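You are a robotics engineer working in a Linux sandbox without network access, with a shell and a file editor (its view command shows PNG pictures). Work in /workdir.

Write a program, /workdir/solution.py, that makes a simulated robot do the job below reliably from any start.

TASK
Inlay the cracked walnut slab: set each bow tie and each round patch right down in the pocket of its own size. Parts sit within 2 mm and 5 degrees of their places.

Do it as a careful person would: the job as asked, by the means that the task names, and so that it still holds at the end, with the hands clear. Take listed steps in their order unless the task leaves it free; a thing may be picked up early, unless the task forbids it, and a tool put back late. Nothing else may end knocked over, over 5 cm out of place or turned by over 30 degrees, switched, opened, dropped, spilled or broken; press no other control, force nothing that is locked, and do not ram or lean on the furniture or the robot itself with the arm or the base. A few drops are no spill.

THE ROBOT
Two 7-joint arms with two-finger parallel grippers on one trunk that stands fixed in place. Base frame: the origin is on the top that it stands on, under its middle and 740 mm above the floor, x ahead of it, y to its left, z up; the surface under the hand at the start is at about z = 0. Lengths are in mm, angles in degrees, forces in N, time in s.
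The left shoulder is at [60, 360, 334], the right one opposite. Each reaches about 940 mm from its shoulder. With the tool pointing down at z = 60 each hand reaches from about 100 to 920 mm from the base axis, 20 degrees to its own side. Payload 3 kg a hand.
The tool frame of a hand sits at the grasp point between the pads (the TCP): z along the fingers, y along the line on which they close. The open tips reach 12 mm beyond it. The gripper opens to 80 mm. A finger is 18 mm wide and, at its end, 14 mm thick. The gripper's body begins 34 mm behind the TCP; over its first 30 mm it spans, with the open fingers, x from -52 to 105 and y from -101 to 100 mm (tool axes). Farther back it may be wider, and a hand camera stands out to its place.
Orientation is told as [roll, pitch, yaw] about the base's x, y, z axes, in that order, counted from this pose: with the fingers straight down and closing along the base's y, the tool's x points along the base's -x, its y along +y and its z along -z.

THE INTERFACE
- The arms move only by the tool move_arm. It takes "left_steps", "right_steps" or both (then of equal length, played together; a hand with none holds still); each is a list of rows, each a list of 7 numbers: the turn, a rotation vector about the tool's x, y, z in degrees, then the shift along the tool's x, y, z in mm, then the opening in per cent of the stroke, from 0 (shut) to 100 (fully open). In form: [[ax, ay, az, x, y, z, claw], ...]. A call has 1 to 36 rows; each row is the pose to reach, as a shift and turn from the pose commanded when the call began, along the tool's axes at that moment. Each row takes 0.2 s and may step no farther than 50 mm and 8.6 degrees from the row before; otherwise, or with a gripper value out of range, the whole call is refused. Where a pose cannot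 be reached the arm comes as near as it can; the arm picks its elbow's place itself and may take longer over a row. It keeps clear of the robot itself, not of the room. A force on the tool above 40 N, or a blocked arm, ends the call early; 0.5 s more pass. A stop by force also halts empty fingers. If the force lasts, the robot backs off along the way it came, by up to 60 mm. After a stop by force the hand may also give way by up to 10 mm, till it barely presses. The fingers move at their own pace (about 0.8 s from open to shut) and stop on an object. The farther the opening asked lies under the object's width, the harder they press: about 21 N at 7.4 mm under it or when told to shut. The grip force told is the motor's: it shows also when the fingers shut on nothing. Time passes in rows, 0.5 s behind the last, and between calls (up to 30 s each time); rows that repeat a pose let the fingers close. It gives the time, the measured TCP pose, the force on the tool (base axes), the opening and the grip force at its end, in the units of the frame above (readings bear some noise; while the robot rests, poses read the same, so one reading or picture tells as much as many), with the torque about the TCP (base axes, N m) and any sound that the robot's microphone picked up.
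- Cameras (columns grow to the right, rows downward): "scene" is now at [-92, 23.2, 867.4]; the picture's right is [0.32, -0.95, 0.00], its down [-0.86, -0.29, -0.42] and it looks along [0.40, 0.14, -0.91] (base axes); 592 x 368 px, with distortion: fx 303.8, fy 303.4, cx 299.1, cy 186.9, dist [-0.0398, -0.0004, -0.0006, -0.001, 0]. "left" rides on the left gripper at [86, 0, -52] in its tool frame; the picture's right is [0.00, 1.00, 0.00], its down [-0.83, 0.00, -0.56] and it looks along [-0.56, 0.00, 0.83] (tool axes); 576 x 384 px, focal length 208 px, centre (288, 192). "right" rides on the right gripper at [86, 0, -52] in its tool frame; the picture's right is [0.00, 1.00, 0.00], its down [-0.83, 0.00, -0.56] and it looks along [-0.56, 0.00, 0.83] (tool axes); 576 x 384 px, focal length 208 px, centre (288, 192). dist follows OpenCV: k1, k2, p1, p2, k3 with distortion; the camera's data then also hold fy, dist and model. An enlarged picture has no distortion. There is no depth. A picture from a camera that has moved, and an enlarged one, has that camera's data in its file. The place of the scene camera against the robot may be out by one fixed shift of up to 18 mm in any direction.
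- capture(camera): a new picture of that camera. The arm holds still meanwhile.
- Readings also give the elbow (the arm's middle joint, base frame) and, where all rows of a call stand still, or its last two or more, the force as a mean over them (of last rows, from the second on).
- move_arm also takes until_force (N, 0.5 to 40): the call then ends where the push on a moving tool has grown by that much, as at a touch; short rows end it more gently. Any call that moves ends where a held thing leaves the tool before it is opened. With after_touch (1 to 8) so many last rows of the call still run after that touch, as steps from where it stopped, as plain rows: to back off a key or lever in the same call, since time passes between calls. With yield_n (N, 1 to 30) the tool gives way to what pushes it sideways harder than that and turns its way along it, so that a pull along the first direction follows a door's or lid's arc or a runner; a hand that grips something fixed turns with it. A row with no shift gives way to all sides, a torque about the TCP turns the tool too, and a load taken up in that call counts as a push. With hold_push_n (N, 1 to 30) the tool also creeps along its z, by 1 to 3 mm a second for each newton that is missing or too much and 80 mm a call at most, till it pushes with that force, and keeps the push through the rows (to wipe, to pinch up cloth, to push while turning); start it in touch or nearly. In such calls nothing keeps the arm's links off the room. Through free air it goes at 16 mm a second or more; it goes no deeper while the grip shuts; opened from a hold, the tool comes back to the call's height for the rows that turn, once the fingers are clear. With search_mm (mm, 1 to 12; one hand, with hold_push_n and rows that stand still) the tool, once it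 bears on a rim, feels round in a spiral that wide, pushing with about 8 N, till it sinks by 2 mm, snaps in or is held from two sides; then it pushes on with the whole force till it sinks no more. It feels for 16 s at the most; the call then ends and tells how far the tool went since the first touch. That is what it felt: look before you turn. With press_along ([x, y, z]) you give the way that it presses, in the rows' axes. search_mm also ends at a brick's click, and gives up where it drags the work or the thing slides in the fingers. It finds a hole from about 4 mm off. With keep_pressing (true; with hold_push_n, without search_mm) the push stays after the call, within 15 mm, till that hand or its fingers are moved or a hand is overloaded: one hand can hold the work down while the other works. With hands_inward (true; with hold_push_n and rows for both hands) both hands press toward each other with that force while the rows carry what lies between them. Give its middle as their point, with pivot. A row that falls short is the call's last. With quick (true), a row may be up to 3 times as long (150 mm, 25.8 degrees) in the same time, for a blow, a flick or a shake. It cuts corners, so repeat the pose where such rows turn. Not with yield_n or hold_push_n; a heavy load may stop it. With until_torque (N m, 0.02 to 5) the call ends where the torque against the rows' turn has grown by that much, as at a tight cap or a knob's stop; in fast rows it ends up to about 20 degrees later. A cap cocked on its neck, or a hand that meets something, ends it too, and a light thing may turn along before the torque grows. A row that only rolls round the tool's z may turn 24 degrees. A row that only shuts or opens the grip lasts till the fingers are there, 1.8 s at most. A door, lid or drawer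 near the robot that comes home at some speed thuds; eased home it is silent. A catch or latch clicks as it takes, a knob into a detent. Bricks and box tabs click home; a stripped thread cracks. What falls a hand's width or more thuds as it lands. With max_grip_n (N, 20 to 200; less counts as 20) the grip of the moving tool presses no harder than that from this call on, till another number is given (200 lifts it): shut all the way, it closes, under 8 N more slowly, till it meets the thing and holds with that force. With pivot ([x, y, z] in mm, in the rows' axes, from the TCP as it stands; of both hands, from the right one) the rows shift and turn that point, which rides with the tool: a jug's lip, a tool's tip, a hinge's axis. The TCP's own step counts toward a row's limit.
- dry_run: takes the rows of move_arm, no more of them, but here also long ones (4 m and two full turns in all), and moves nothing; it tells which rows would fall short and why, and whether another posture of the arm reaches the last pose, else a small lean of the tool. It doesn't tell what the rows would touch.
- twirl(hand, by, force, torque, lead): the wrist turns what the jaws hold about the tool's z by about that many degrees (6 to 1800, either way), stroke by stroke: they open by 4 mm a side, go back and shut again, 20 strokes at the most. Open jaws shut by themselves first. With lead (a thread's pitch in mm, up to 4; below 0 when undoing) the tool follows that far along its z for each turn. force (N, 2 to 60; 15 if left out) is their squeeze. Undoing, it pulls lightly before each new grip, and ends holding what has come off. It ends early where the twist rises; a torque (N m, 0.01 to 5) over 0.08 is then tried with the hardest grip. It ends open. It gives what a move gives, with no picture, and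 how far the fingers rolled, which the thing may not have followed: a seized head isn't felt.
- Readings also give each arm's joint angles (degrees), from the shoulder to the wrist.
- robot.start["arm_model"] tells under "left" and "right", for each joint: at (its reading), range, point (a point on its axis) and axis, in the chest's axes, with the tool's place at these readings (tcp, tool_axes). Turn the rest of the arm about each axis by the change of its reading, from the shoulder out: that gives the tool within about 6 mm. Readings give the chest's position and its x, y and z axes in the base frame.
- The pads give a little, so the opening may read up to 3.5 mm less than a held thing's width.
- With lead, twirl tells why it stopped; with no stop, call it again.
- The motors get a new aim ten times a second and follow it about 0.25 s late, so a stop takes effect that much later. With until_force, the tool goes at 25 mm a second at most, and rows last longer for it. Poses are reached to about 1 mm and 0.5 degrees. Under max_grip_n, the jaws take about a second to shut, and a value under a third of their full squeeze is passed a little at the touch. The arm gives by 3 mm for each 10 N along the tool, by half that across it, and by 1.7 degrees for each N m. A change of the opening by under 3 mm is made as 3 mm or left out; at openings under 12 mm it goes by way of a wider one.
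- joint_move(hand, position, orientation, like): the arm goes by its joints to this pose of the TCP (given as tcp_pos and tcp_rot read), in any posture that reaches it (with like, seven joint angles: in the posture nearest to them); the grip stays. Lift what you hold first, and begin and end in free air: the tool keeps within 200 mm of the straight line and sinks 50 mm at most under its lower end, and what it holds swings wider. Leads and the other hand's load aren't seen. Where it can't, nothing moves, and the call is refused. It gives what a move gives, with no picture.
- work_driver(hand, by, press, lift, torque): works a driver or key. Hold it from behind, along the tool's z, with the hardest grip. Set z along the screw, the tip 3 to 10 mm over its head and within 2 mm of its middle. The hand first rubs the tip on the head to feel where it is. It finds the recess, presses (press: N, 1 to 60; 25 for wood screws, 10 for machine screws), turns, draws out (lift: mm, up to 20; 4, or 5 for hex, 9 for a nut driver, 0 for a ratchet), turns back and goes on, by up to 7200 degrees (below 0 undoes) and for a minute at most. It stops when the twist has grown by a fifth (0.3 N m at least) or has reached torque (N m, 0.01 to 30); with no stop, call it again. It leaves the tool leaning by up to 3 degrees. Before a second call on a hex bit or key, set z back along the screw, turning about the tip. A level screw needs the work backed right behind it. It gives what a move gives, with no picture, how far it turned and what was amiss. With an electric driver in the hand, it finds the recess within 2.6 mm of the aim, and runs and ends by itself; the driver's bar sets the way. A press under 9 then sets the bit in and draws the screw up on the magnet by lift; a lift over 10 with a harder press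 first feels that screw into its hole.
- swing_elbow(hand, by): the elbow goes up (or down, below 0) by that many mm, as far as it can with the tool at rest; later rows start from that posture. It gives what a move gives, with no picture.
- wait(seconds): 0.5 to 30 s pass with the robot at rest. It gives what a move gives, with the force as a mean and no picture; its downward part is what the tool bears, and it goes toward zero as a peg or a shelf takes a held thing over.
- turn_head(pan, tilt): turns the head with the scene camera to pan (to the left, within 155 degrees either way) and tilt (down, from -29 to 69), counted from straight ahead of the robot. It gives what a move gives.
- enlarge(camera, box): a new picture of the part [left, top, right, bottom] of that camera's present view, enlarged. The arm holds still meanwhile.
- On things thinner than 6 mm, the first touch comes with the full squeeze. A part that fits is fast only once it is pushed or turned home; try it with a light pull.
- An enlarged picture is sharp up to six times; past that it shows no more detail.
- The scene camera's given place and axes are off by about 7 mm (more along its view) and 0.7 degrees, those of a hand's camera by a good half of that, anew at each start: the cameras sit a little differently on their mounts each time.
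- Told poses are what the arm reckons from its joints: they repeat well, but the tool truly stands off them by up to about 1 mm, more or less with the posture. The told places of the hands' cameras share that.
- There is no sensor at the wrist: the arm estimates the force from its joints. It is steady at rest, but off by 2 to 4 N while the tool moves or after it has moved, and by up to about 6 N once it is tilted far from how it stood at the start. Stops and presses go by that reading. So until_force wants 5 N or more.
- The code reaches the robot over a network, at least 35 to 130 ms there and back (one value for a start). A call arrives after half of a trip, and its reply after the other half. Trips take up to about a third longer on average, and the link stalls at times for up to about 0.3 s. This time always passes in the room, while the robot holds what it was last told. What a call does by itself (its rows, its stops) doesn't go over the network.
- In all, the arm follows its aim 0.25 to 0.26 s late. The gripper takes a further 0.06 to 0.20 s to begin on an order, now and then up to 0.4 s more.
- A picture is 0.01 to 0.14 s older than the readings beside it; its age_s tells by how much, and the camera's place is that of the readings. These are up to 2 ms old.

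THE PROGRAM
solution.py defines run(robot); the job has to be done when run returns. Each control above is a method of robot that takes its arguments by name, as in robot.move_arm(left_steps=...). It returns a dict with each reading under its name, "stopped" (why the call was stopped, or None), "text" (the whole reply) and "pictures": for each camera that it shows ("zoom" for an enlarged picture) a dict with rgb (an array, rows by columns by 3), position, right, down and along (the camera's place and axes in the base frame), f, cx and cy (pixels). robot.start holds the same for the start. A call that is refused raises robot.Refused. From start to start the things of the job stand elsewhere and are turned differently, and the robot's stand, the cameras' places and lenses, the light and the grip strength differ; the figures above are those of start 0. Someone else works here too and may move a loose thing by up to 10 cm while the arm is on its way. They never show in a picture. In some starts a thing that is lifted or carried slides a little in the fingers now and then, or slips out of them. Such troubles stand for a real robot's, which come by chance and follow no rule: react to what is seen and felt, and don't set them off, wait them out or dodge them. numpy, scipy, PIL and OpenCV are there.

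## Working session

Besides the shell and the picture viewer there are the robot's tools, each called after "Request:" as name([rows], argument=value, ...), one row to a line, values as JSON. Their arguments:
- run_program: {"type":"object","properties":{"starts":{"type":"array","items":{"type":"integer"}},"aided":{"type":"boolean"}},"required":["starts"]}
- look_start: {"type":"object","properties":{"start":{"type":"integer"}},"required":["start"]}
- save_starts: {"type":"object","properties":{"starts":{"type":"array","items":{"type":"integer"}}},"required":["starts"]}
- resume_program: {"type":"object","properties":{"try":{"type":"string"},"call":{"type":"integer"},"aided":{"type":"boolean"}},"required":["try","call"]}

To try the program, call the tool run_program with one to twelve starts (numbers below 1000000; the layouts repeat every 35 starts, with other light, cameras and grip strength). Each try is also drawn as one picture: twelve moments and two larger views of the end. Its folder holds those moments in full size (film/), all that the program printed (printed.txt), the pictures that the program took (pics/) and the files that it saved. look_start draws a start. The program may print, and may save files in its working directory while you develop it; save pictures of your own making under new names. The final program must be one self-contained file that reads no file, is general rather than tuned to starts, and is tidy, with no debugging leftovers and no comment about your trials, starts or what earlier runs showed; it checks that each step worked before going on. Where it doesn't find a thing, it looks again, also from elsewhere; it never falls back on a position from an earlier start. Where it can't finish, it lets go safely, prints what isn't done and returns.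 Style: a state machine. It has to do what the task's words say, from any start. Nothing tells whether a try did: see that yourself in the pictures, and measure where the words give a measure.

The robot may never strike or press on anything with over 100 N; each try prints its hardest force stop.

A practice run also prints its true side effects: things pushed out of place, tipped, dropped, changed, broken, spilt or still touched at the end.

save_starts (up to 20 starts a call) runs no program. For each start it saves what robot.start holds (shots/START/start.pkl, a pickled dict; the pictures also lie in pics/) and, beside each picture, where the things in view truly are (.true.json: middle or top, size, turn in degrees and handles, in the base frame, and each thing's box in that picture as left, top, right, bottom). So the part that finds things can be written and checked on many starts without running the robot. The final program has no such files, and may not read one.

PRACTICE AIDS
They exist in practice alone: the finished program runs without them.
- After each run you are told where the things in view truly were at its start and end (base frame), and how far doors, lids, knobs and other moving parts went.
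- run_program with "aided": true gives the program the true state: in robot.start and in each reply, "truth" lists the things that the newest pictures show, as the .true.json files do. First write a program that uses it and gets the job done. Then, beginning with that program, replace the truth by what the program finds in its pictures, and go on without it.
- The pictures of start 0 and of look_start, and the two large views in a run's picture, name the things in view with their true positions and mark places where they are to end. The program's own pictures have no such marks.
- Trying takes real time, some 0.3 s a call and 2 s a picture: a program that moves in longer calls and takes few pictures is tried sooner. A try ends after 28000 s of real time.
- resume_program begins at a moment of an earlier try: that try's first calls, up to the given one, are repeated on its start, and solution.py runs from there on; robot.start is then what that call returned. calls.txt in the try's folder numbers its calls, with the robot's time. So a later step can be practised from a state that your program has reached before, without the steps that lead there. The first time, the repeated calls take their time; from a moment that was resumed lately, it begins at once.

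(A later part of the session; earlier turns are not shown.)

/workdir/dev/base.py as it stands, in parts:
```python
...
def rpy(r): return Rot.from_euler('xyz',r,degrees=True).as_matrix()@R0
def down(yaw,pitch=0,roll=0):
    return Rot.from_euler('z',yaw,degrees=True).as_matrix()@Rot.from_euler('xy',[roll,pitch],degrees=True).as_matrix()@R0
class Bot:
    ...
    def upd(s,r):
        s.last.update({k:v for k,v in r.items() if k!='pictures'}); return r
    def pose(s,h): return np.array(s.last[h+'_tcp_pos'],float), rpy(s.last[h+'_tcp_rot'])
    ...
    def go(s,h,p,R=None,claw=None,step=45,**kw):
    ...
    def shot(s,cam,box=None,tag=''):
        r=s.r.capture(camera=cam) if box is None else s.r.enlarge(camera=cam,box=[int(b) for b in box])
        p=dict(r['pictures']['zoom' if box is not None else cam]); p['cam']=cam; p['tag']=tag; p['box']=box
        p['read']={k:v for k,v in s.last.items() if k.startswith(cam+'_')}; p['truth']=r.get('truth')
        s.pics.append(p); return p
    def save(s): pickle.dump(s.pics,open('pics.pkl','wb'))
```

View /workdir/tmp/a.png

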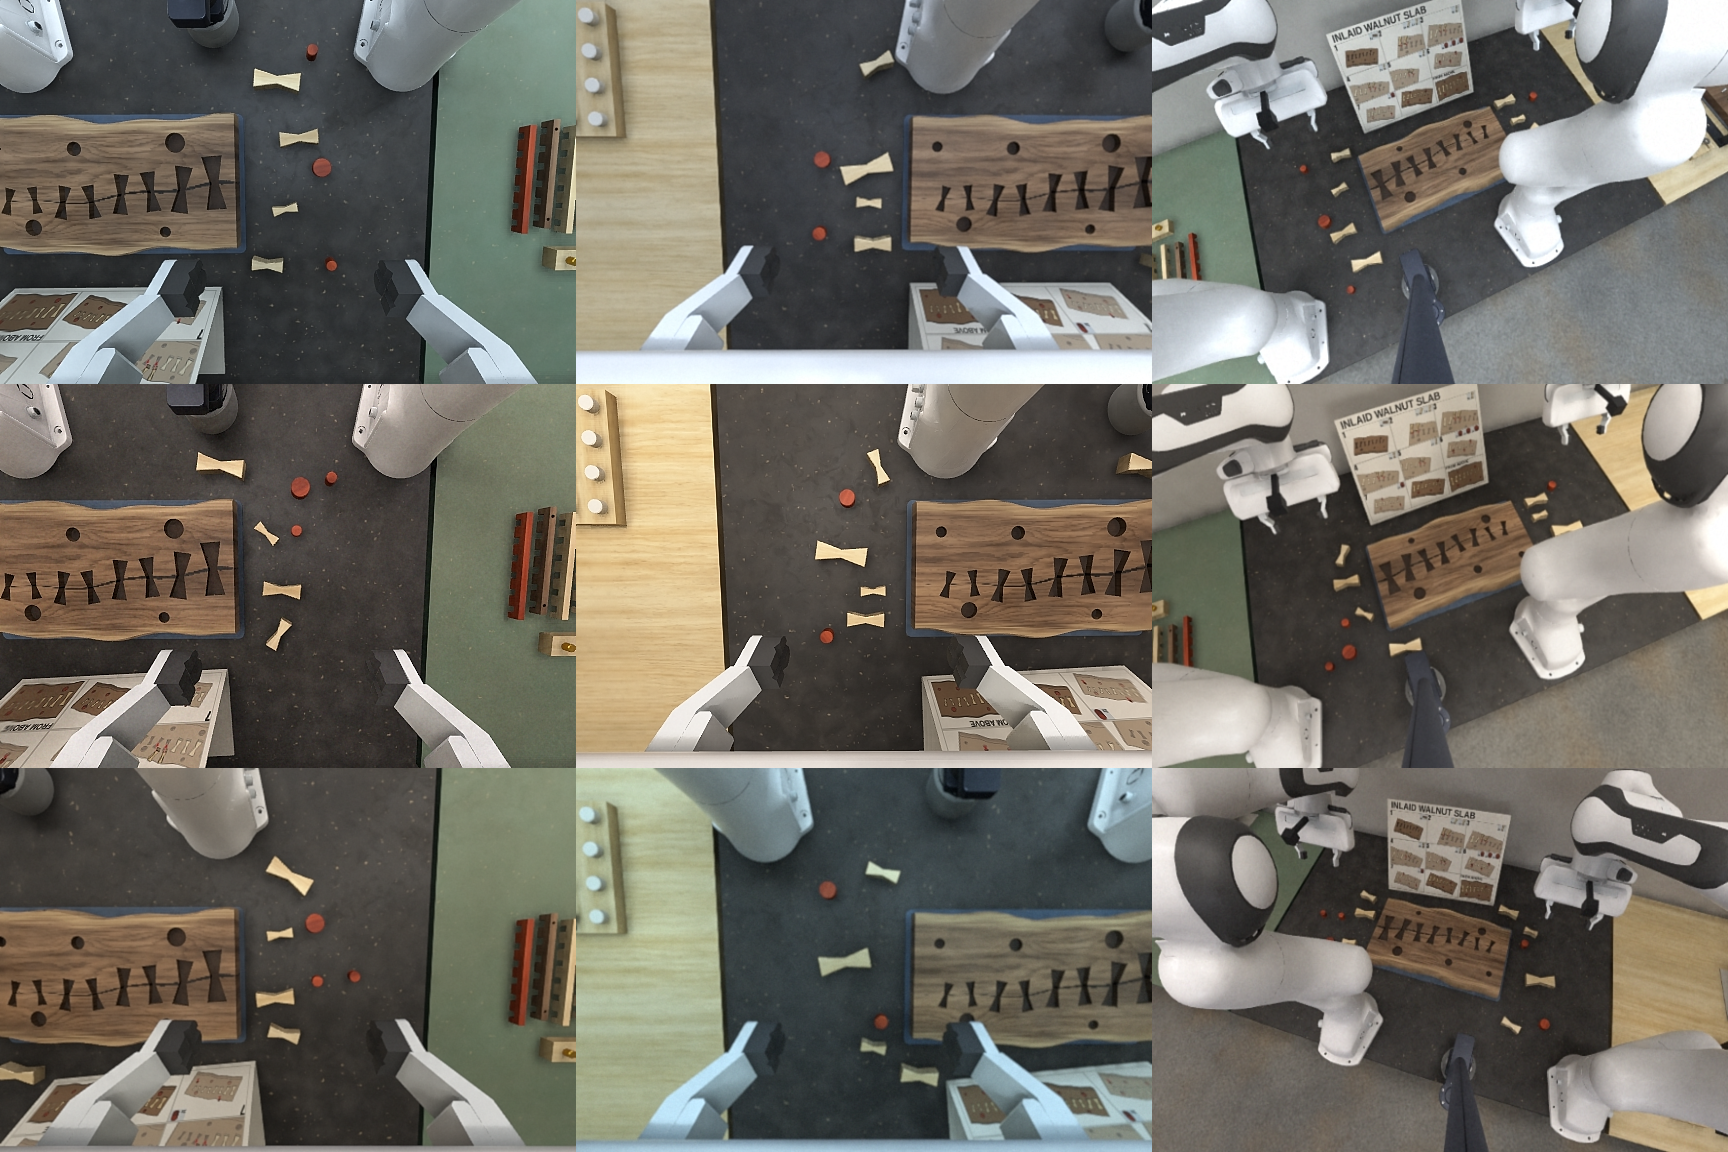

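```bash
cd /workdir
cat > dev/e3.py <<'EOF'
def proj(p,X):
    d=np.array(X,float)-p['position']; z=d@p['along']
    return np.stack([p['cx']+p['f']*(d@p['right'])/z,p['cy']+p['f']*(d@p['down'])/z],-1)
def cam(b,h):
    p,R=b.pose(h)
    return dict(position=p+R@[86,0,-52],right=R@[0,1,0],down=R@[-.8272,0,-.562],along=R@[-.562,0,.8272],f=208,cx=288,cy=192)
def zoom(b,h,c,r,tag):
    P=np.array([[c[0]+i*r[0],c[1]+j*r[1],c[2]] for i in(-1,1) for j in(-1,1)])
    uv=proj(cam(b,h),P); lo=np.maximum(uv.min(0),0); hi=np.minimum(uv.max(0),[576,384])
    return b.shot(h,[lo[0],lo[1],hi[0],hi[1]],tag)
def run(robot):
    b=Bot(robot)
    for h in ('left','right'):
        p,R=b.pose(h); b.go(h,[p[0],p[1],max(p[2],370)])
    b.go('left',[250,650,380],down(40))
    h='right'
    for y in (100,-40,-180):
        b.go(h,[400,y,200],down(0,30))
        zoom(b,h,[360,y,39],[110,110],'slab')
    b.go(h,[400,-40,180],down(70,20)); zoom(b,h,[360,-40,39],[110,110],'slab')
    b.go(h,[400,-40,180],down(-70,20)); zoom(b,h,[360,-40,39],[110,110],'slab')
    b.go(h,[313,-355,120],down(-84)); zoom(b,h,[313,-355,10],[40,65],'part')
    b.go(h,[313,-355,50],down(-84),claw=45); zoom(b,h,[313,-355,10],[40,65],'part')
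    b.go(h,[313,-355,23],down(-84),step=15); b.shot(h,None,'pre')
    r=b.upd(robot.move_arm(right_steps=[[0,0,0,0,0,0,0]]*2)); print(r['text']); b.claw[h]=0
    b.shot(h,None,'grip')
    b.go(h,[313,-355,100],down(-84),step=25); b.shot(h,None,'lift')
    b.go(h,[370,150,100],down(0)); b.shot(h,None,'over')
    b.shot(h,[170,30,406,290],'over')
    b.go(h,[370,150,70],down(0)); b.shot(h,[170,30,406,290],'over')
    b.go(h,[400,150,70],down(0)); b.shot(h,[170,30,406,290],'over')
    b.go(h,[313,-355,100],down(-84))
    b.go(h,[313,-355,23],down(-84),step=15)
    r=b.upd(robot.move_arm(right_steps=[[0,0,0,0,0,0,45]]*2)); b.claw[h]=45
    b.go(h,[313,-355,100],down(-84))
    b.go(h,[299,-477,60],down(-84),claw=60); zoom(b,h,[299,-477,10],[25,25],'round')
    b.go(h,[299,-477,100],down(-84))
    b.save()
EOF
cat dev/base.py dev/e3.py > solution.py
```

```text
(no output)
```

Request:
run_program(starts=[4], aided=true)

```text
start 4: the program ran to its end; ended at 44 s after 37 calls; force stops 0; side effects: none; picture: runs/008_start4/film.png
truly, at the start (base frame, mm): maple bow tie middle [313.0, -355.0, 11.0], turned -84.0 degrees; maple bow tie middle [218.0, 293.0, 11.0], turned -75.0 degrees; maple bow tie middle [379.0, 295.0, 11.0], turned -94.0 degrees; maple bow tie middle [440.0, -404.0, 11.0], turned -83.0 degrees; maple bow tie middle [147.0, -246.0, 11.0], turned -93.0 degrees; maple bow tie middle [516.0, 304.0, 11.0], turned -76.0 degrees; maple bow tie middle [286.0, 284.0, 11.0], turned -93.0 degrees; maple bow tie middle [387.0, -359.0, 11.0], turned -84.0 degrees; round red patch middle [328.0, 345.0, 11.0], turned -93.0 degrees; round red patch middle [299.0, -477.0, 11.0], turned 139.0 degrees; round red patch middle [434.0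, -324.0, 11.0], turned 24.0 degrees; round red patch middle [466.0, 308.0, 11.0], turned 66.0 degrees; round red patch middle [249.0, 386.0, 11.0], turned -24.0 degrees; leaflet middle [659.0, 35.0, 133.0], turned -88.0 degrees; cracked walnut slab middle [360.0, -40.0, 21.0], turned -90.0 degrees
truly, at the end (base frame, mm): maple bow tie middle [313.0, -356.0, 11.0], turned -84.0 degrees; maple bow tie middle [218.0, 293.0, 11.0], turned -75.0 degrees; maple bow tie middle [379.0, 295.0, 11.0], turned -94.0 degrees; maple bow tie middle [440.0, -404.0, 11.0], turned -83.0 degrees; maple bow tie middle [516.0, 304.0, 11.0], turned -76.0 degrees; maple bow tie middle [286.0, 284.0, 11.0], turned -93.0 degrees; maple bow tie middle [387.0, -359.0, 11.0], turned -84.0 degrees; round red patch middle [328.0, 345.0, 11.0], turned -93.0 degrees; round red patch middle [256.0, -435.0, 11.0], turned 134.0 degrees; round red patch middle [466.0, 308.0, 11.0], turned 66.0 degrees; round red patch middle [249.0, 386.0, 11.0], turned -24.0 degrees; short red strip middle [352.0, 747.0, 10.0], turned 0.0 degrees; short walnut rail middle [342.0, 790.0, 10.0], turned 0.0 degrees; short maple strip middle [352.0, 833.0, 10.0], turned 0.0 degrees; short maple strip middle [342.0, 876.0, 10.0], turned 0.0 degrees; cracked walnut slab middle [360.0, -40.0, 21.0], turned -90.0 degrees
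 angles: [-15.5, -47.0, -33.4, 146.1, -24.4, 76.9, 6.3]
left_elbow: [-130.0, 354.0, 599.9]
right_tcp_pos: [313.4, -355.5, 22.6]
right_tcp_rot: [0.0, -0.3, -84.0]
right_contact_force: [0.3, 1.0, -0.1]
right_mean force: [0.32, 0.92, -0.1]
right_ft_torque: [-0.04, 0.14, 0.18]
right_width: 18.6
right_gripper_force: 32.6
right_joint angles: [-73.6, -56.3, 113.7, 167.9, 105.3, 52.0, 24.5]
right_elbow: [53.1, -68.9, 482.0]
right joints allow a turn about the tool's z of: [100.0, -40.0]
chest position: [-0.0, 0.0, 333.9]
chest axes: [[1.0, 0.0, 0.0], [0.0, 1.0, 0.0], [0.0, 0.0, 1.0]]
head pan, tilt: [-7.3, 64.6]
right go [ 313 -355  100] -> [312.4, -355.2, 87.2] [0.0, 0.3, -84.1] F [1.0, 3.2, -1.0] w 18.6 33.2 None q [-58.4, -54.5, 92.3, 173.8, 88.1, 54.7, 33.1] t 28.1
    ["right hand out of reach, approached as far as the arm can: row 4 (row 4: the arm would meet the robot's body; short by 13.0 mm and 0.0 degrees)"]
right go [370 150 100] -> [371.0, 150.9, 98.1] [-0.5, 0.1, 0.1] F [0.7, 2.3, -0.1] w 18.4 32.7 None q [-64.2, -53.6, 117.8, 111.9, 59.6, 55.5, 22.9] t 31.2
right go [370 150  70] -> [369.7, 149.4, 69.3] [0.1, 0.0, -0.1] F [-0.1, 0.8, 0.1] w 18.4 33.1 None q [-67.7, -53.0, 123.4, 112.2, 59.7, 50.6, 22.7] t 32.4
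right go [400 150  70] -> [399.8, 150.5, 70.0] [0.1, 0.1, 0.0] F [-1.2, 0.2, -1.5] w 18.4 32.7 None q [-72.0, -54.8, 123.7, 108.3, 59.4, 52.3, 21.4] t 33.4
right go [ 313 -355  100] -> [316.6, -336.8, 97.8] [0.2, 0.2, -81.1] F [1.2, 2.1, 0.2] w 18.0 32.5 None q [-53.0, -57.6, 89.5, 173.7, 85.9, 57.9, 35.4] t 36.8
    ["right hand out of reach, approached as far as the arm can: row 12 (row 12: the arm would meet the robot's body; short by 19.0 mm and 3.0 degrees)"]
right go [ 313 -355   23] -> [313.3, -355.7, 28.0] [0.2, -0.3, -84.1] F [-0.4, 1.4, 15.9] w 18.0 33.3 None q [-71.8, -57.1, 112.2, 168.6, 104.7, 53.1, 25.4] t 38.7
right go [ 313 -355  100] -> [313.8, -353.8, 88.8] [-0.3, -0.1, -84.0] F [-0.6, 0.4, -2.4] w 36.0 0.0 None q [-57.9, -56.9, 92.3, 173.6, 87.8, 57.0, 34.0] t 41.6
    ["right hand out of reach, approached as far as the arm can: row 2 (row 2: the arm would meet the robot's body; short by 6.0 mm and 0.0 degrees)"]
right go [ 299 -477   60] -> [298.7, -477.1, 59.7] [0.3, 0.5, -83.7] F [0.5, 1.0, 0.2] w 48.0 0.1 None q [-94.4, -59.2, 102.3, 169.5, 96.3, 58.0, 1.3] t 42.8
right go [ 299 -477  100] -> [298.5, -476.6, 99.7] [-0.2, -0.3, -84.4] F [1.0, 1.2, -0.6] w 48.0 0.2 None q [-85.9, -60.6, 90.4, 172.2, 85.8, 60.6, 7.6] t 43.9
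```

```bash
cd /workdir; grep " go " runs/008_start4/printed.txt | head -12 | cut -c1-220; cat > dev/mont.py <<'EOF'
import pickle,cv2,numpy as np,sys
def mont(ims,out='/workdir/tmp/a.png',n=3,rgb=True):
    ims=[cv2.resize(i,(576,384)) if i.shape[:2]!=(384,576) else i for i in ims]
    n=min(n,len(ims))
    while len(ims)%n: ims.append(ims[0]*0)
    M=np.vstack([np.hstack(ims[i:i+n]) for i in range(0,len(ims),n)])
    cv2.imwrite(out,M[:,:,::-1] if rgb else M)
if __name__=='__main__':
    P=pickle.load(open(sys.argv[1]+'/pics.pkl','rb'))
    idx=eval(sys.argv[2]) if len(sys.argv)>2 else range(len(P))
    print([(i,P[i]['tag'],round(P[i]['f'])) for i in idx])
    mont([P[i]['rgb'] for i in idx])
EOF
python3 dev/mont.py runs/008_start4 "[0,1,3,5,6,7,8,9,11,12,13,14]"
```

```text
left go [588.4 111.3 370. ] -> [588.1, 111.2, 369.7] [0.0, -0.1, -0.1] F [-0.2, 0.6, -2.1] w 80.0 0.1 None q [21.8, 4.7, 3.6, 107.0, -0.3, 68.2, 25.4] t 0.8
right go [ 481.4 -469.   370. ] -> [480.9, -469.4, 370.3] [0.0, -0.1, -0.1] F [1.2, 2.7, 0.6] w 80.0 0.0 None q [-15.3, -21.3, 0.6, 135.4, 0.3, 65.8, -14.7] t 1.8
left go [250 650 380] -> [249.5, 650.0, 380.1] [-0.1, -0.1, 40.1] F [0.4, 1.5, -1.5] w 80.0 0.0 None q [-15.4, -47.0, -33.5, 146.0, -24.3, 77.0, 6.3] t 5.6
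right go [400 100 200] -> [400.4, 100.5, 199.8] [0.1, 29.9, 0.1] F [1.8, 1.8, 2.0] w 80.0 0.1 None q [18.5, 28.1, 32.1, 104.4, 8.5, 71.3, 45.9] t 9.2
right go [400 -40 200] -> [400.1, -41.2, 200.4] [0.2, 29.9, 0.1] F [1.6, 3.0, -1.0] w 80.0 0.0 None q [7.5, 11.5, 29.9, 125.0, 13.2, 69.5, 30.8] t 10.8
right go [ 400 -180  200] -> [399.1, -179.4, 200.6] [0.0, 30.0, -0.1] F [0.7, 1.7, 0.3] w 80.0 0.1 None q [-0.3, -0.2, 23.2, 137.8, 12.0, 70.8, 16.1] t 12.4
right go [400 -40 180] -> [400.8, -39.7, 179.5] [0.2, 20.5, 70.3] F [0.4, 3.1, 0.5] w 80.0 0.1 None q [9.1, 11.7, 37.4, 128.3, -16.7, 62.8, -12.7] t 15.0
right go [400 -40 180] -> [399.3, -40.5, 180.2] [0.0, 20.1, -70.5] F [0.7, 0.7, -0.9] w 80.0 0.1 None q [9.0, -0.5, 31.6, 146.2, 37.5, 32.4, 79.5] t 19.4
right go [ 313 -355  120] -> [320.7, -331.9, 123.4] [-0.1, 1.4, -82.5] F [1.1, 2.2, 0.9] w 80.0 0.1 None q [-49.5, -59.4, 81.3, 173.7, 78.7, 61.7, 39.6] t 22.4
right go [ 313 -355   50] -> [313.5, -354.5, 50.4] [0.1, 0.3, -84.1] F [1.2, 2.3, -0.6] w 36.0 0.0 None q [-67.5, -54.6, 105.0, 170.7, 98.5, 52.9, 27.7] t 23.7
right go [ 313 -355   23] -> [313.5, -355.5, 22.5] [0.0, -0.3, -84.0] F [0.3, 0.9, -0.2] w 36.0 0.1 None q [-73.6, -56.3, 113.7, 167.9, 105.3, 51.9, 24.5] t 24.9
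right go [ 313 -355  100] -> [312.4, -355.2, 87.2] [0.0, 0.3, -84.1] F [1.0, 3.2, -1.0] w 18.6 33.2 None q [-58.4, -54.5, 92.3, 173.8, 88.1, 54.7, 33.1] t 28.1
[(0, 'slab', 432), (1, 'slab', 434), (3, 'slab', 306), (5, 'part', 624), (6, 'part', 427), (7, 'pre', 208), (8, 'grip', 208), (9, 'lift', 208), (11, 'over', 307), (12, 'over', 307), (13, 'over', 307), (14, 'round', 1175)]
```

View /workdir/tmp/a.png

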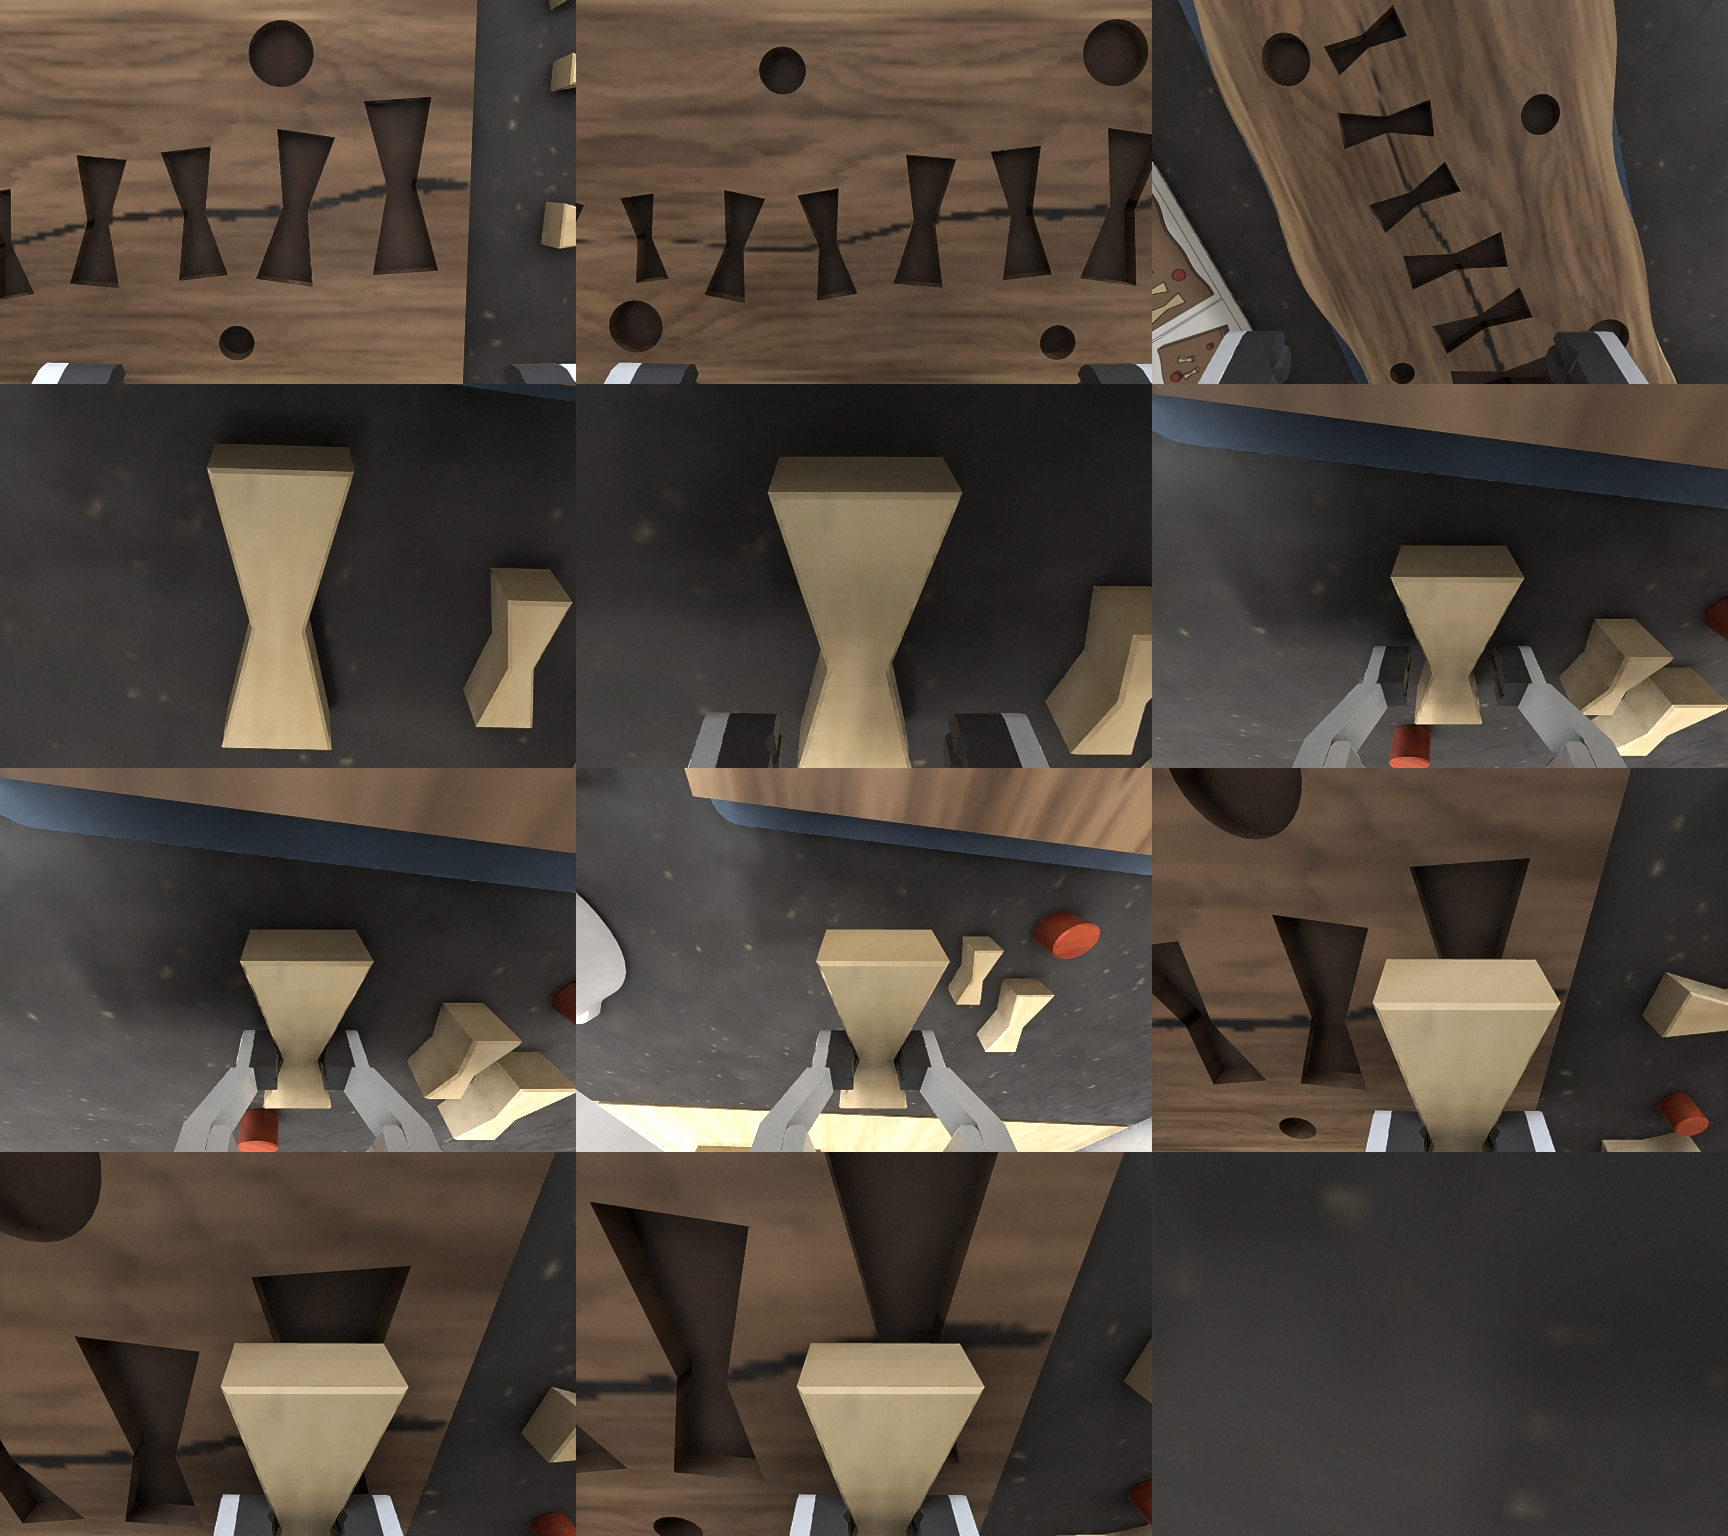

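```bash
cd /workdir; cat > dev/geo1.py <<'EOF'
import pickle,numpy as np,cv2
from scipy.optimize import least_squares
from scipy.spatial.transform import Rotation as Rot
from scipy.ndimage import map_coordinates, gaussian_filter1d
import sys; sys.path.insert(0,'dev')
from mont import mont
P=pickle.load(open('runs/008_start4/pics.pkl','rb'))
def cam(p,d=np.zeros(6)):
    A=np.stack([p['right'],p['down'],p['along']],1); u,_,v=np.linalg.svd(A); A=u@v
    return p['position']+A@d[:3], A@Rot.from_rotvec(d[3:],degrees=True).as_matrix()
def proj(p,X,d=np.zeros(6)):
    c,A=cam(p,d); Y=(X-c)@A
    return Y[...,:2]/Y[...,2:]*p['f']+[p['cx'],p['cy']]
def back(p,uv,z,d=np.zeros(6)):
    c,A=cam(p,d); r=np.c_[(uv-[p['cx'],p['cy']])/p['f'],np.ones(len(uv))]@A.T
    return c+r*((z-c[2])/r[:,2])[:,None]
if __name__=='__main__':
  for i in range(5):
    p=P[i]; g=p['rgb'].astype(np.float32).sum(2)
    bg=cv2.morphologyEx(cv2.GaussianBlur(g,(0,0),2),cv2.MORPH_CLOSE,np.ones((75,75)))
    m=cv2.morphologyEx((g/bg<0.55).astype(np.uint8),cv2.MORPH_OPEN,cv2.getStructuringElement(2,(11,11)))
    n,l,st,ce=cv2.connectedComponentsWithStats(m)
    for k in range(1,n):
        x,y,w,h,a=st[k]
        if a<250 or x==0 or y==0 or x+w>=576 or y+h>=384: continue
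        X=back(p,np.argwhere(l==k)[:,::-1].astype(float),39)[:,:2]
        e,v=np.linalg.eigh(np.cov(X.T)); 
        print(i,X.mean(0).round(1),np.ptp(X@v,axis=0).round(1),round((np.degrees(np.arctan2(v[1,1],v[0,1]))+90)%180-90,1))
EOF
python3 dev/geo1.py; python3 -c "
import pickle,numpy as np
exec(open('dev/base.py').read())
for s in range(5):
    d=pickle.load(open(f'shots/{s}/start.pkl','rb'))
    for h in ('left','right'):
        R=rpy(d[h+'_tcp_rot']); p=d['pictures'][h]; print(s,h,(R.T@(p['position']-d[h+'_tcp_pos'])).round(1),(R.T@p['along']).round(4),(R.T@p['right']).round(4))
"
```

```text
0 [277.3  93.9] [36.3 36.6] -5.9
0 [339.9 164.7] [ 36. 102.] 11.1
0 [362.7 102.1] [31.5 87.3] -8.8
0 [366.9  43.7] [26.4 74.9] 6.6
0 [372.  -12.1] [26.6 74.9] -5.1
0 [394.9 153.6] [12.5 17. ] 4.2
0 [444.1  67.5] [20.2 20.3] 86.6
1 [278.3  99.4] [36.1 36.3] -29.3
1 [288.  -87.5] [26.1 25.9] 60.4
1 [367.9  49.1] [26.6 74.8] 6.7
1 [372.4  -6.7] [26.9 74.9] -5.3
1 [385.9 -63. ] [22.2 62.3] 9.6
1 [ 387.6 -116.7] [22.6 62.5] -12.0
1 [ 382.  -168.9] [17.2 49.6] 7.3
1 [ 434.9 -175.9] [30.7 31.2] 60.3
1 [444.8  72.5] [19.8 20.4] 56.5
2 [ 285.7 -227.6] [20.5 20.6] 40.4
2 [288.4 -82.2] [25.9 26.1] -27.8
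2 [ 307.  -286.3] [24.7 35.5] 2.5
2 [385.6 -57.9] [22.1 62.4] 10.5
2 [ 387.8 -111.7] [22.4 62.2] -12.2
2 [ 382.4 -163.6] [17.2 49.9] 8.0
2 [ 385.3 -213.3] [17.5 50.1] -15.1
2 [ 435.2 -290. ] [38.8 42.3] 6.7
2 [ 435.2 -171. ] [30.8 31. ] 59.9
3 [ 378.1 -173.9] [17.2 50.1] 7.3
3 [ 430.9 -181.5] [31.1 31.4] -74.6
3 [283.3 -92.2] [25.6 25.6] 29.7
3 [ 383.  -121.7] [22.3 62.8] -12.5
3 [510.6 -87.2] [ 67.1 162.3] 88.2
3 [381.2 -67.8] [21.5 61.9] 9.7
3 [368.3 -11.5] [25.7 74.8] -5.2
3 [561.  -59.6] [12.7 22.7] -82.8
3 [363.3  44.2] [25.2 74.4] 6.9
3 [266.1  86.5] [12.9 29.1] -47.6
4 [372.5  48. ] [26.7 75.2] 7.1
4 [450.2  71.8] [19.9 20.6] 66.7
4 [377.1  -8.1] [25.9 75. ] -5.4
4 [292.5 -88.8] [25.4 25.8] -19.7
4 [390.8 -64.5] [20.9 61.7] 9.5
4 [ 392.1 -117.9] [21.2 62.3] -12.1
4 [572.3 -41.7] [12.1 22.6] -6.0
4 [ 373.7 -171.3] [15.5 23.9] 8.4
0 left [ 85.5   0.5 -52.8] [-5.626e-01 -3.000e-04  8.267e-01] [-5.e-04  1.e+00  1.e-04]
0 right [ 86.4   0.7 -51.9] [-5.627e-01  5.000e-04  8.266e-01] [-3.e-04  1.e+00 -8.e-04]
1 left [ 86.6  -1.2 -52.9] [-0.5616 -0.0013  0.8274] [2.0e-04 1.0e+00 1.6e-03]
1 right [ 85.7  -0.9 -51.7] [-0.5621 -0.0011  0.8271] [2.0e-04 1.0e+00 1.4e-03]
2 left [ 87.8  -0.4 -52.3] [-5.631e-01  3.000e-04  8.263e-01] [ 0.e+00  1.e+00 -4.e-04]
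2 right [ 86.3  -0.7 -52.1] [-5.624e-01  1.000e-04  8.268e-01] [-3.e-04  1.e+00 -3.e-04]
3 left [ 86.7  -1.  -52.6] [-0.5616  0.0011  0.8273] [ 1.5e-03  1.0e+00 -3.0e-04]
3 right [ 85.9   0.  -52. ] [-0.5616  0.001   0.8274] [ 1.5e-03  1.0e+00 -2.0e-04]
4 left [ 87.   -1.  -52.4] [-5.636e-01  1.000e-04  8.261e-01] [4.e-04 1.e+00 1.e-04]
4 right [ 86.   -0.6 -51.8] [-0.5635 -0.0011  0.826 ] [-1.2e-03  1.0e+00  4.0e-04]
```

```bash
cd /workdir; cat > dev/geo2.py <<'EOF'
from geo1 import *
ties={0:(342,160,11,96),1:(362,102,-9,84),2:(367,47,7,72),3:(372,-9,-5,72),4:(386,-63,10,60),5:(387,-116,-12,60),6:(382,-168,7,48),7:(385,-215,-15,48)}
rnds={8:(280,96,35),9:(434,-175,30),10:(288,-87,25),11:(444,70,20),12:(287,-229,20)}
def tie_pts(x,y,th,L,W,w,n=14):
    V=np.array([[L,-W],[L,W],[0,w],[-L,W],[-L,-W],[0,-w]])/2
    t=np.linspace(.1,.9,n)[:,None]
    X=np.concatenate([V[i]*(1-t)+V[(i+1)%6]*t for i in range(6)]); T=np.concatenate([np.repeat([V[(i+1)%6]-V[i]],n,0) for i in range(6)])
    c,s=np.cos(np.radians(th)),np.sin(np.radians(th)); R=np.array([[c,-s],[s,c]])
    T=T@R.T; T/=np.linalg.norm(T,axis=1)[:,None]
    return X@R.T+[x,y],np.c_[T[:,1],-T[:,0]]
def rnd_pts(x,y,D,n=60):
    a=np.arange(n)*2*np.pi/n; N=np.c_[np.cos(a),np.sin(a)]; return N*D/2+[x,y],N
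def pts(q): return tie_pts(*q) if len(q)==6 else rnd_pts(*q)
def edges(p,g,X,N,z,d,rng):
    uv=proj(p,np.c_[X,np.full(len(X),z)],d); T=np.c_[-N[:,1],N[:,0]]
    t=proj(p,np.c_[X+T*.1,np.full(len(X),z)],d)-uv; n=np.c_[t[:,1],-t[:,0]]; n/=np.linalg.norm(n,axis=1)[:,None]
    o=proj(p,np.c_[X+N*.1,np.full(len(X),z)],d)-uv; n*=np.sign((o*n).sum(1))[:,None]
    s=np.arange(-rng-2,rng+2.01,.25); S=uv[:,None]+n[:,None]*s[None,:,None]
    pr=map_coordinates(g,[S[...,1],S[...,0]],order=1,mode='nearest'); gr=gaussian_filter1d(pr,3,axis=1,order=1)*4
    k=gr[:,8:-8].argmax(1)+8; i=np.arange(len(k)); a,b,c=gr[i,k-1],gr[i,k],gr[i,k+1]
    off=s[k]+.25*np.clip(.5*(a-c)/(a-2*b+c-1e-9),-1,1)
    ok=(uv>3).all(1)&(uv<[572,355]).all(1)&(b>4)
    return uv+n*off[:,None],n,ok
def solve(idx,free_f,gam=1):
  Q={k:np.array([x,y,t,L+1,L*.375+1,L*.15+1.]) for k,(x,y,t,L) in ties.items()}; Q.update({k:np.array([x,y,D+1.]) for k,(x,y,D) in rnds.items()})
  G=[(P[i]['rgb']/255.)**gam for i in idx]; G=[g.mean(2)*255*(3 if gam>1 else 1) for g in G]
  d=np.array([0,0,9.,0,0,0]); z=39.; fs=1.; E=np.zeros((len(idx),6))
  for rng in (12,8,5,3,2,2):
    obs=[]
    for j,i in enumerate(idx):
        p=dict(P[i]); p['f']*=fs
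        for k,q in Q.items():
            X,N=pts(q); uv,n,ok=edges(p,G[j],X,N,z,d+E[j],rng)
            if ok.mean()>.7: obs.append((j,k,uv,n,ok))
    keys=list(Q); x0=np.r_[d,z,fs,E.ravel(),np.concatenate([Q[k] for k in keys])]
    def un(x):
        o=8+E.size; q={}
        for k in keys: q[k]=x[o:o+len(Q[k])]; o+=len(Q[k])
        return x[:6],x[6],x[7],x[8:8+E.size].reshape(E.shape),q
    def res(x):
        d,z,fs,E,q=un(x); r=[]
        for j,k,uv,n,ok in obs:
            p=dict(P[idx[j]]); p['f']*=fs
            X,N=pts(q[k]); r.append((((proj(p,np.c_[X,np.full(len(X),z)],d+E[j])-uv)*n).sum(1))[ok]/.3)
        return np.concatenate(r+[d/[4,4,8,.5,.5,.5],[(z-39)/1,(fs-1)/(0.05 if free_f else 1e-5)],(E/[.2,.2,.2,.03,.03,.03]).ravel()])
    s=least_squares(res,x0,loss='soft_l1',max_nfev=15,x_scale='jac'); d,z,fs,E,Q=un(s.x)
  print('d',d.round(2),'z',round(z,2),'fs',round(fs,4),'med',np.median(abs(s.fun))*.3); print(E.round(2))
  for k,q in Q.items(): print(k,q.round(2))
  return d,fs
if __name__=='__main__':
    solve(range(5),True); solve(range(5),False,2.2)
EOF
cd dev; sed -i "s#'runs/008#'/workdir/runs/008#" geo1.py; time python3 geo2.py
```

```text
d [-5.05  0.06  8.78 -0.45  0.11 -0.22] z 38.91 fs 1.0011 med 0.08126477213275247
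[[ 0.03  0.01  0.02 -0.    0.01 -0.01]
 [-0.1  -0.11 -0.04  0.02  0.01 -0.  ]
 [ 0.02  0.03  0.11  0.01 -0.01  0.03]
 [-0.01  0.06 -0.12 -0.01  0.    0.  ]
 [ 0.03  0.    0.03 -0.03 -0.01 -0.01]]
0 [-179123.84    9965.8  -118773.09  173599.01   44834.19  185234.93]
1 [367.01  97.28  -7.94  84.35  32.18  13.72]
2 [370.34  41.3    7.07  72.26  27.7   11.76]
3 [375.02 -12.69  -4.96  72.24  27.64  11.83]
4 [388.17 -66.71  10.03  60.22  23.1    9.87]
5 [ 389.5  -118.72  -11.95   60.28   23.1     9.84]
6 [ 384.79 -168.76    7.97   48.23   18.55    7.94]
7 [ 387.1  -216.76  -14.91   48.35   18.63    7.85]
8 [282.93  89.19  35.14]
9 [ 435.11 -175.74   30.17]
10 [293.03 -90.76  25.11]
11 [443.97  64.36  20.17]
12 [ 291.08 -230.76   20.14]
d [-5.04  0.17  9.09 -0.43  0.1  -0.21] z 38.88 fs 1.0 med 0.08777850958418305
[[ 0.04  0.01  0.02 -0.02  0.01 -0.01]
 [-0.09 -0.11 -0.03  0.02  0.01 -0.  ]
 [ 0.03  0.02  0.12  0.01 -0.01  0.03]
 [-0.03  0.05 -0.11 -0.    0.   -0.  ]
 [ 0.02  0.02  0.01 -0.01 -0.01 -0.01]]
0 [349.98 155.75   4.28 106.17  36.44  18.08]
1 [367.09  97.29  -7.96  84.43  32.31  13.78]
2 [370.39  41.31   7.06  72.37  27.82  11.84]
3 [375.04 -12.68  -4.96  72.35  27.76  11.92]
4 [388.18 -66.69  10.03  60.35  23.24   9.96]
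5 [ 389.5  -118.71  -11.96   60.38   23.23    9.96]
6 [ 384.79 -168.73    7.98   48.35   18.69    8.03]
7 [ 387.09 -216.75  -14.96   48.44   18.78    7.97]
8 [282.99  89.23  35.23]
9 [ 435.1  -175.73   30.26]
10 [293.05 -90.73  25.22]
11 [444.03  64.36  20.29]
12 [ 291.08 -230.73   20.26]
real	0m32.193s
user	0m41.329s
sys	0m0.073s
```

```bash
cd /workdir
cat > dev/e4.py <<'EOF'
def proj(p,X):
    d=np.array(X,float)-p['position']; z=d@p['along']
    return np.stack([p['cx']+p['f']*(d@p['right'])/z,p['cy']+p['f']*(d@p['down'])/z],-1)
def cam(b,h):
    p,R=b.pose(h); A=np.stack([R@[0,1,0],R@[-.8272,0,-.562],R@[-.562,0,.8272]],1)
    return dict(position=p+R@[86,0,-52]+A@[-5,0,9],right=A[:,0],down=A[:,1],along=A[:,2],f=208,cx=288,cy=192)
def zoom(b,h,c,r,tag):
    P=np.array([[c[0]+i*r[0],c[1]+j*r[1],c[2]+k*r[2]] for i in(-1,1) for j in(-1,1) for k in (-1,1)])
    uv=proj(cam(b,h),P); lo=np.maximum(uv.min(0),0); hi=np.minimum(uv.max(0),[576,384])
    return b.shot(h,[lo[0],lo[1],hi[0],hi[1]],tag)
def jm(b,h,p,rot,like):
    t=b.last['time_s']
    try:
        r=b.upd(b.r.joint_move(hand=h,position=p,orientation=rot,like=like))
        print('jm',p,rot,like,'->',r[h+'_tcp_pos'],r[h+'_tcp_rot'],r[h+'_joint angles'],r['stopped'],round(r['time_s']-t,1), r['text'][:150] if not r['text'].startswith('time') else '')
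    except b.r.Refused as e: print('refused',e)
def run(robot):
    b=Bot(robot)
    for h in ('left','right'):
        p,R=b.pose(h); b.go(h,[p[0],p[1],max(p[2],370)])
    h='right'
    jm(b,'left',[60,760,380],[0,0,90],[-90,-25,0,130,0,75,0])
    jm(b,h,[420,-480,150],[0,0,0],[-20,0,0,140,0,40,-20])
    jm(b,h,[420,-480,150],[0,0,0],[0,0,-20,140,0,40,-20])
    jm(b,h,[420,-480,150],[0,0,0],[-20,0,0,140,0,40,-20])
    jm(b,h,[440,-470,100],[0,0,90],[-20,0,0,140,0,40,-110])
    b.go(h,[440,-470,45],down(90,-15))
    zoom(b,h,[434,-324,10],[14,14,12],'round')
    zoom(b,h,[440,-404,10],[20,36,12],'tie')
    b.go(h,[440,-470,100],down(90))
    jm(b,h,[430,-420,100],[0,0,180],[-20,0,0,140,0,40,-200])
    b.go(h,[500,-380,100],down(180))
    b.go(h,[500,-380,45],down(180,-15))
    zoom(b,h,[440,-404,10],[10,36,12],'tie')
    zoom(b,h,[434,-324,10],[14,14,12],'round')
    b.go(h,[500,-380,100],down(180))
    b.save()
EOF
cat dev/base.py dev/e4.py > solution.py
```

```text
(no output)
```

Request:
run_program(starts=[4])

```text
start 4: the program ran to its end; ended at 23 s after 17 calls; force stops 0; side effects: none; picture: runs/009_start4/film.png
truly, at the start (base frame, mm): maple bow tie middle [313.0, -355.0, 11.0], turned -84.0 degrees; maple bow tie middle [218.0, 293.0, 11.0], turned -75.0 degrees; maple bow tie middle [379.0, 295.0, 11.0], turned -94.0 degrees; maple bow tie middle [440.0, -404.0, 11.0], turned -83.0 degrees; maple bow tie middle [147.0, -246.0, 11.0], turned -93.0 degrees; maple bow tie middle [516.0, 304.0, 11.0], turned -76.0 degrees; maple bow tie middle [286.0, 284.0, 11.0], turned -93.0 degrees; maple bow tie middle [387.0, -359.0, 11.0], turned -84.0 degrees; round red patch middle [328.0, 345.0, 11.0], turned -93.0 degrees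; round red patch middle [299.0, -477.0, 11.0], turned 139.0 degrees; round red patch middle [434.0, -324.0, 11.0], turned 24.0 degrees; round red patch middle [466.0, 308.0, 11.0], turned 66.0 degrees; round red patch middle [249.0, 386.0, 11.0], turned -24.0 degrees; leaflet middle [659.0, 35.0, 133.0], turned -88.0 degrees; cracked walnut slab middle [360.0, -40.0, 21.0], turned -90.0 degrees
truly, at the end (base frame, mm): maple bow tie middle [313.0, -355.0, 11.0], turned -84.0 degrees; maple bow tie middle [218.0, 293.0, 11.0], turned -75.0 degrees; maple bow tie middle [379.0, 295.0, 11.0], turned -94.0 degrees; maple bow tie middle [440.0, -404.0, 11.0], turned -83.0 degrees; maple bow tie middle [147.0, -246.0, 11.0], turned -93.0 degrees; maple bow tie middle [516.0, 304.0, 11.0], turned -76.0 degrees; maple bow tie middle [286.0, 284.0, 11.0], turned -93.0 degrees; maple bow tie middle [387.0, -359.0, 11.0], turned -84.0 degrees; round red patch middle [328.0, 345.0, 11.0], turned -93.0 degrees; round red patch middle [299.0, -477.0, 11.0], turned 139.0 degrees; round red patch middle [434.0, -324.0, 11.0], turned 24.0 degrees; round red patch middle [466.0, 308.0, 11.0], turned 66.0 degrees; round red patch middle [249.0, 386.0, 11.0], turned -24.0 degrees; cracked walnut slab middle [360.0, -40.0, 21.0], turned -90.0 degrees; leaflet middle [659.0, 35.0, 133.0], turned -88.0 degrees
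left go [588.4 111.3 370. ] -> [588.4, 111.0, 369.9] [0.0, -0.1, -0.1] F [-0.5, 1.0, -1.8] w 80.0 0.1 None q [21.8, 4.8, 3.6, 106.9, -0.3, 68.2, 25.4] t 0.8
right go [ 481.4 -469.   370. ] -> [480.7, -469.2, 369.9] [0.0, -0.1, -0.1] F [1.9, 3.2, 0.7] w 80.0 0.0 None q [-15.3, -21.3, 0.6, 135.4, 0.3, 65.8, -14.7] t 1.9
jm [60, 760, 380] [0, 0, 90] [-90, -25, 0, 130, 0, 75, 0] -> [59.8, 759.8, 380.2] [0.0, 0.1, 89.9] [-91.7, -28.0, 1.5, 139.6, 0.8, 68.5, -0.8] None 4.0 
jm [420, -480, 150] [0, 0, 0] [-20, 0, 0, 140, 0, 40, -20] -> [419.6, -480.2, 149.8] [0.0, -0.1, 0.0] [-20.6, -7.8, 2.3, 160.0, 0.7, 27.7, -19.0] None 1.7 
jm [420, -480, 150] [0, 0, 0] [0, 0, -20, 140, 0, 40, -20] -> [419.8, -480.1, 150.0] [0.0, 0.0, 0.0] [-16.0, -7.7, -2.6, 159.9, -0.8, 27.8, -17.9] None 1.0 
jm [420, -480, 150] [0, 0, 0] [-20, 0, 0, 140, 0, 40, -20] -> [419.8, -480.3, 149.9] [0.0, 0.0, -0.1] [-20.9, -7.7, 2.6, 159.9, 0.8, 27.8, -19.0] None 1.1 
jm [440, -470, 100] [0, 0, 90] [-20, 0, 0, 140, 0, 40, -110] -> [440.0, -470.3, 100.2] [-0.1, 0.1, 90.1] [-16.8, 4.0, 0.6, 157.0, -0.4, 18.9, -106.0] None 2.8 
right go [ 440 -470   45] -> [440.0, -469.3, 44.6] [0.0, -15.1, 90.0] F [2.0, 1.8, -1.1] w 80.0 0.1 None q [-33.1, 16.4, 15.2, 150.7, 29.5, 20.8, -136.7] t 13.6
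right go [ 440 -470  100] -> [439.4, -469.9, 99.9] [-0.1, 0.1, 89.8] F [0.5, 2.7, -0.3] w 80.0 0.0 None q [-19.3, 4.0, 3.0, 157.1, -0.9, 18.8, -105.3] t 14.9
jm [430, -420, 100] [0, 0, 180] [-20, 0, 0, 140, 0, 40, -200] -> [430.4, -419.9, 100.3] [0.1, 0.0, -179.8] [-20.1, 1.6, 10.7, 160.6, -1.3, 17.8, -188.4] None 2.8 
right go [ 500 -380  100] -> [499.3, -380.9, 99.7] [0.1, 0.0, -179.9] F [-0.7, 2.9, 0.8] w 80.0 0.1 None q [-16.0, 9.6, 12.3, 148.8, -5.6, 22.0, -178.8] t 19.4
right go [ 500 -380   45] -> [499.8, -379.7, 45.1] [-0.4, -14.9, 179.7] F [1.7, 1.0, -0.3] w 80.0 0.0 None q [-14.5, 22.2, 11.0, 137.2, -7.9, 36.1, -176.4] t 21.2
right go [ 500 -380  100] -> [499.9, -379.6, 100.6] [0.1, -0.1, -179.9] F [0.1, 1.7, -0.7] w 80.0 0.1 None q [-16.6, 9.5, 13.0, 148.6, -6.0, 22.3, -178.2] t 22.6
```

```bash
cd /workdir; python3 - <<'EOF'
import pickle,cv2,numpy as np
P=pickle.load(open('runs/009_start4/pics.pkl','rb'))
print([p['f'] for p in P])
cv2.imwrite('tmp/a.png',np.vstack([np.hstack([P[0]['rgb'],P[1]['rgb']]),np.hstack([P[2]['rgb'],P[3]['rgb']])])[:,:,::-1])
EOF
```

```text
[2496.0, 1157.6, 1079.4, 1736.4]
```

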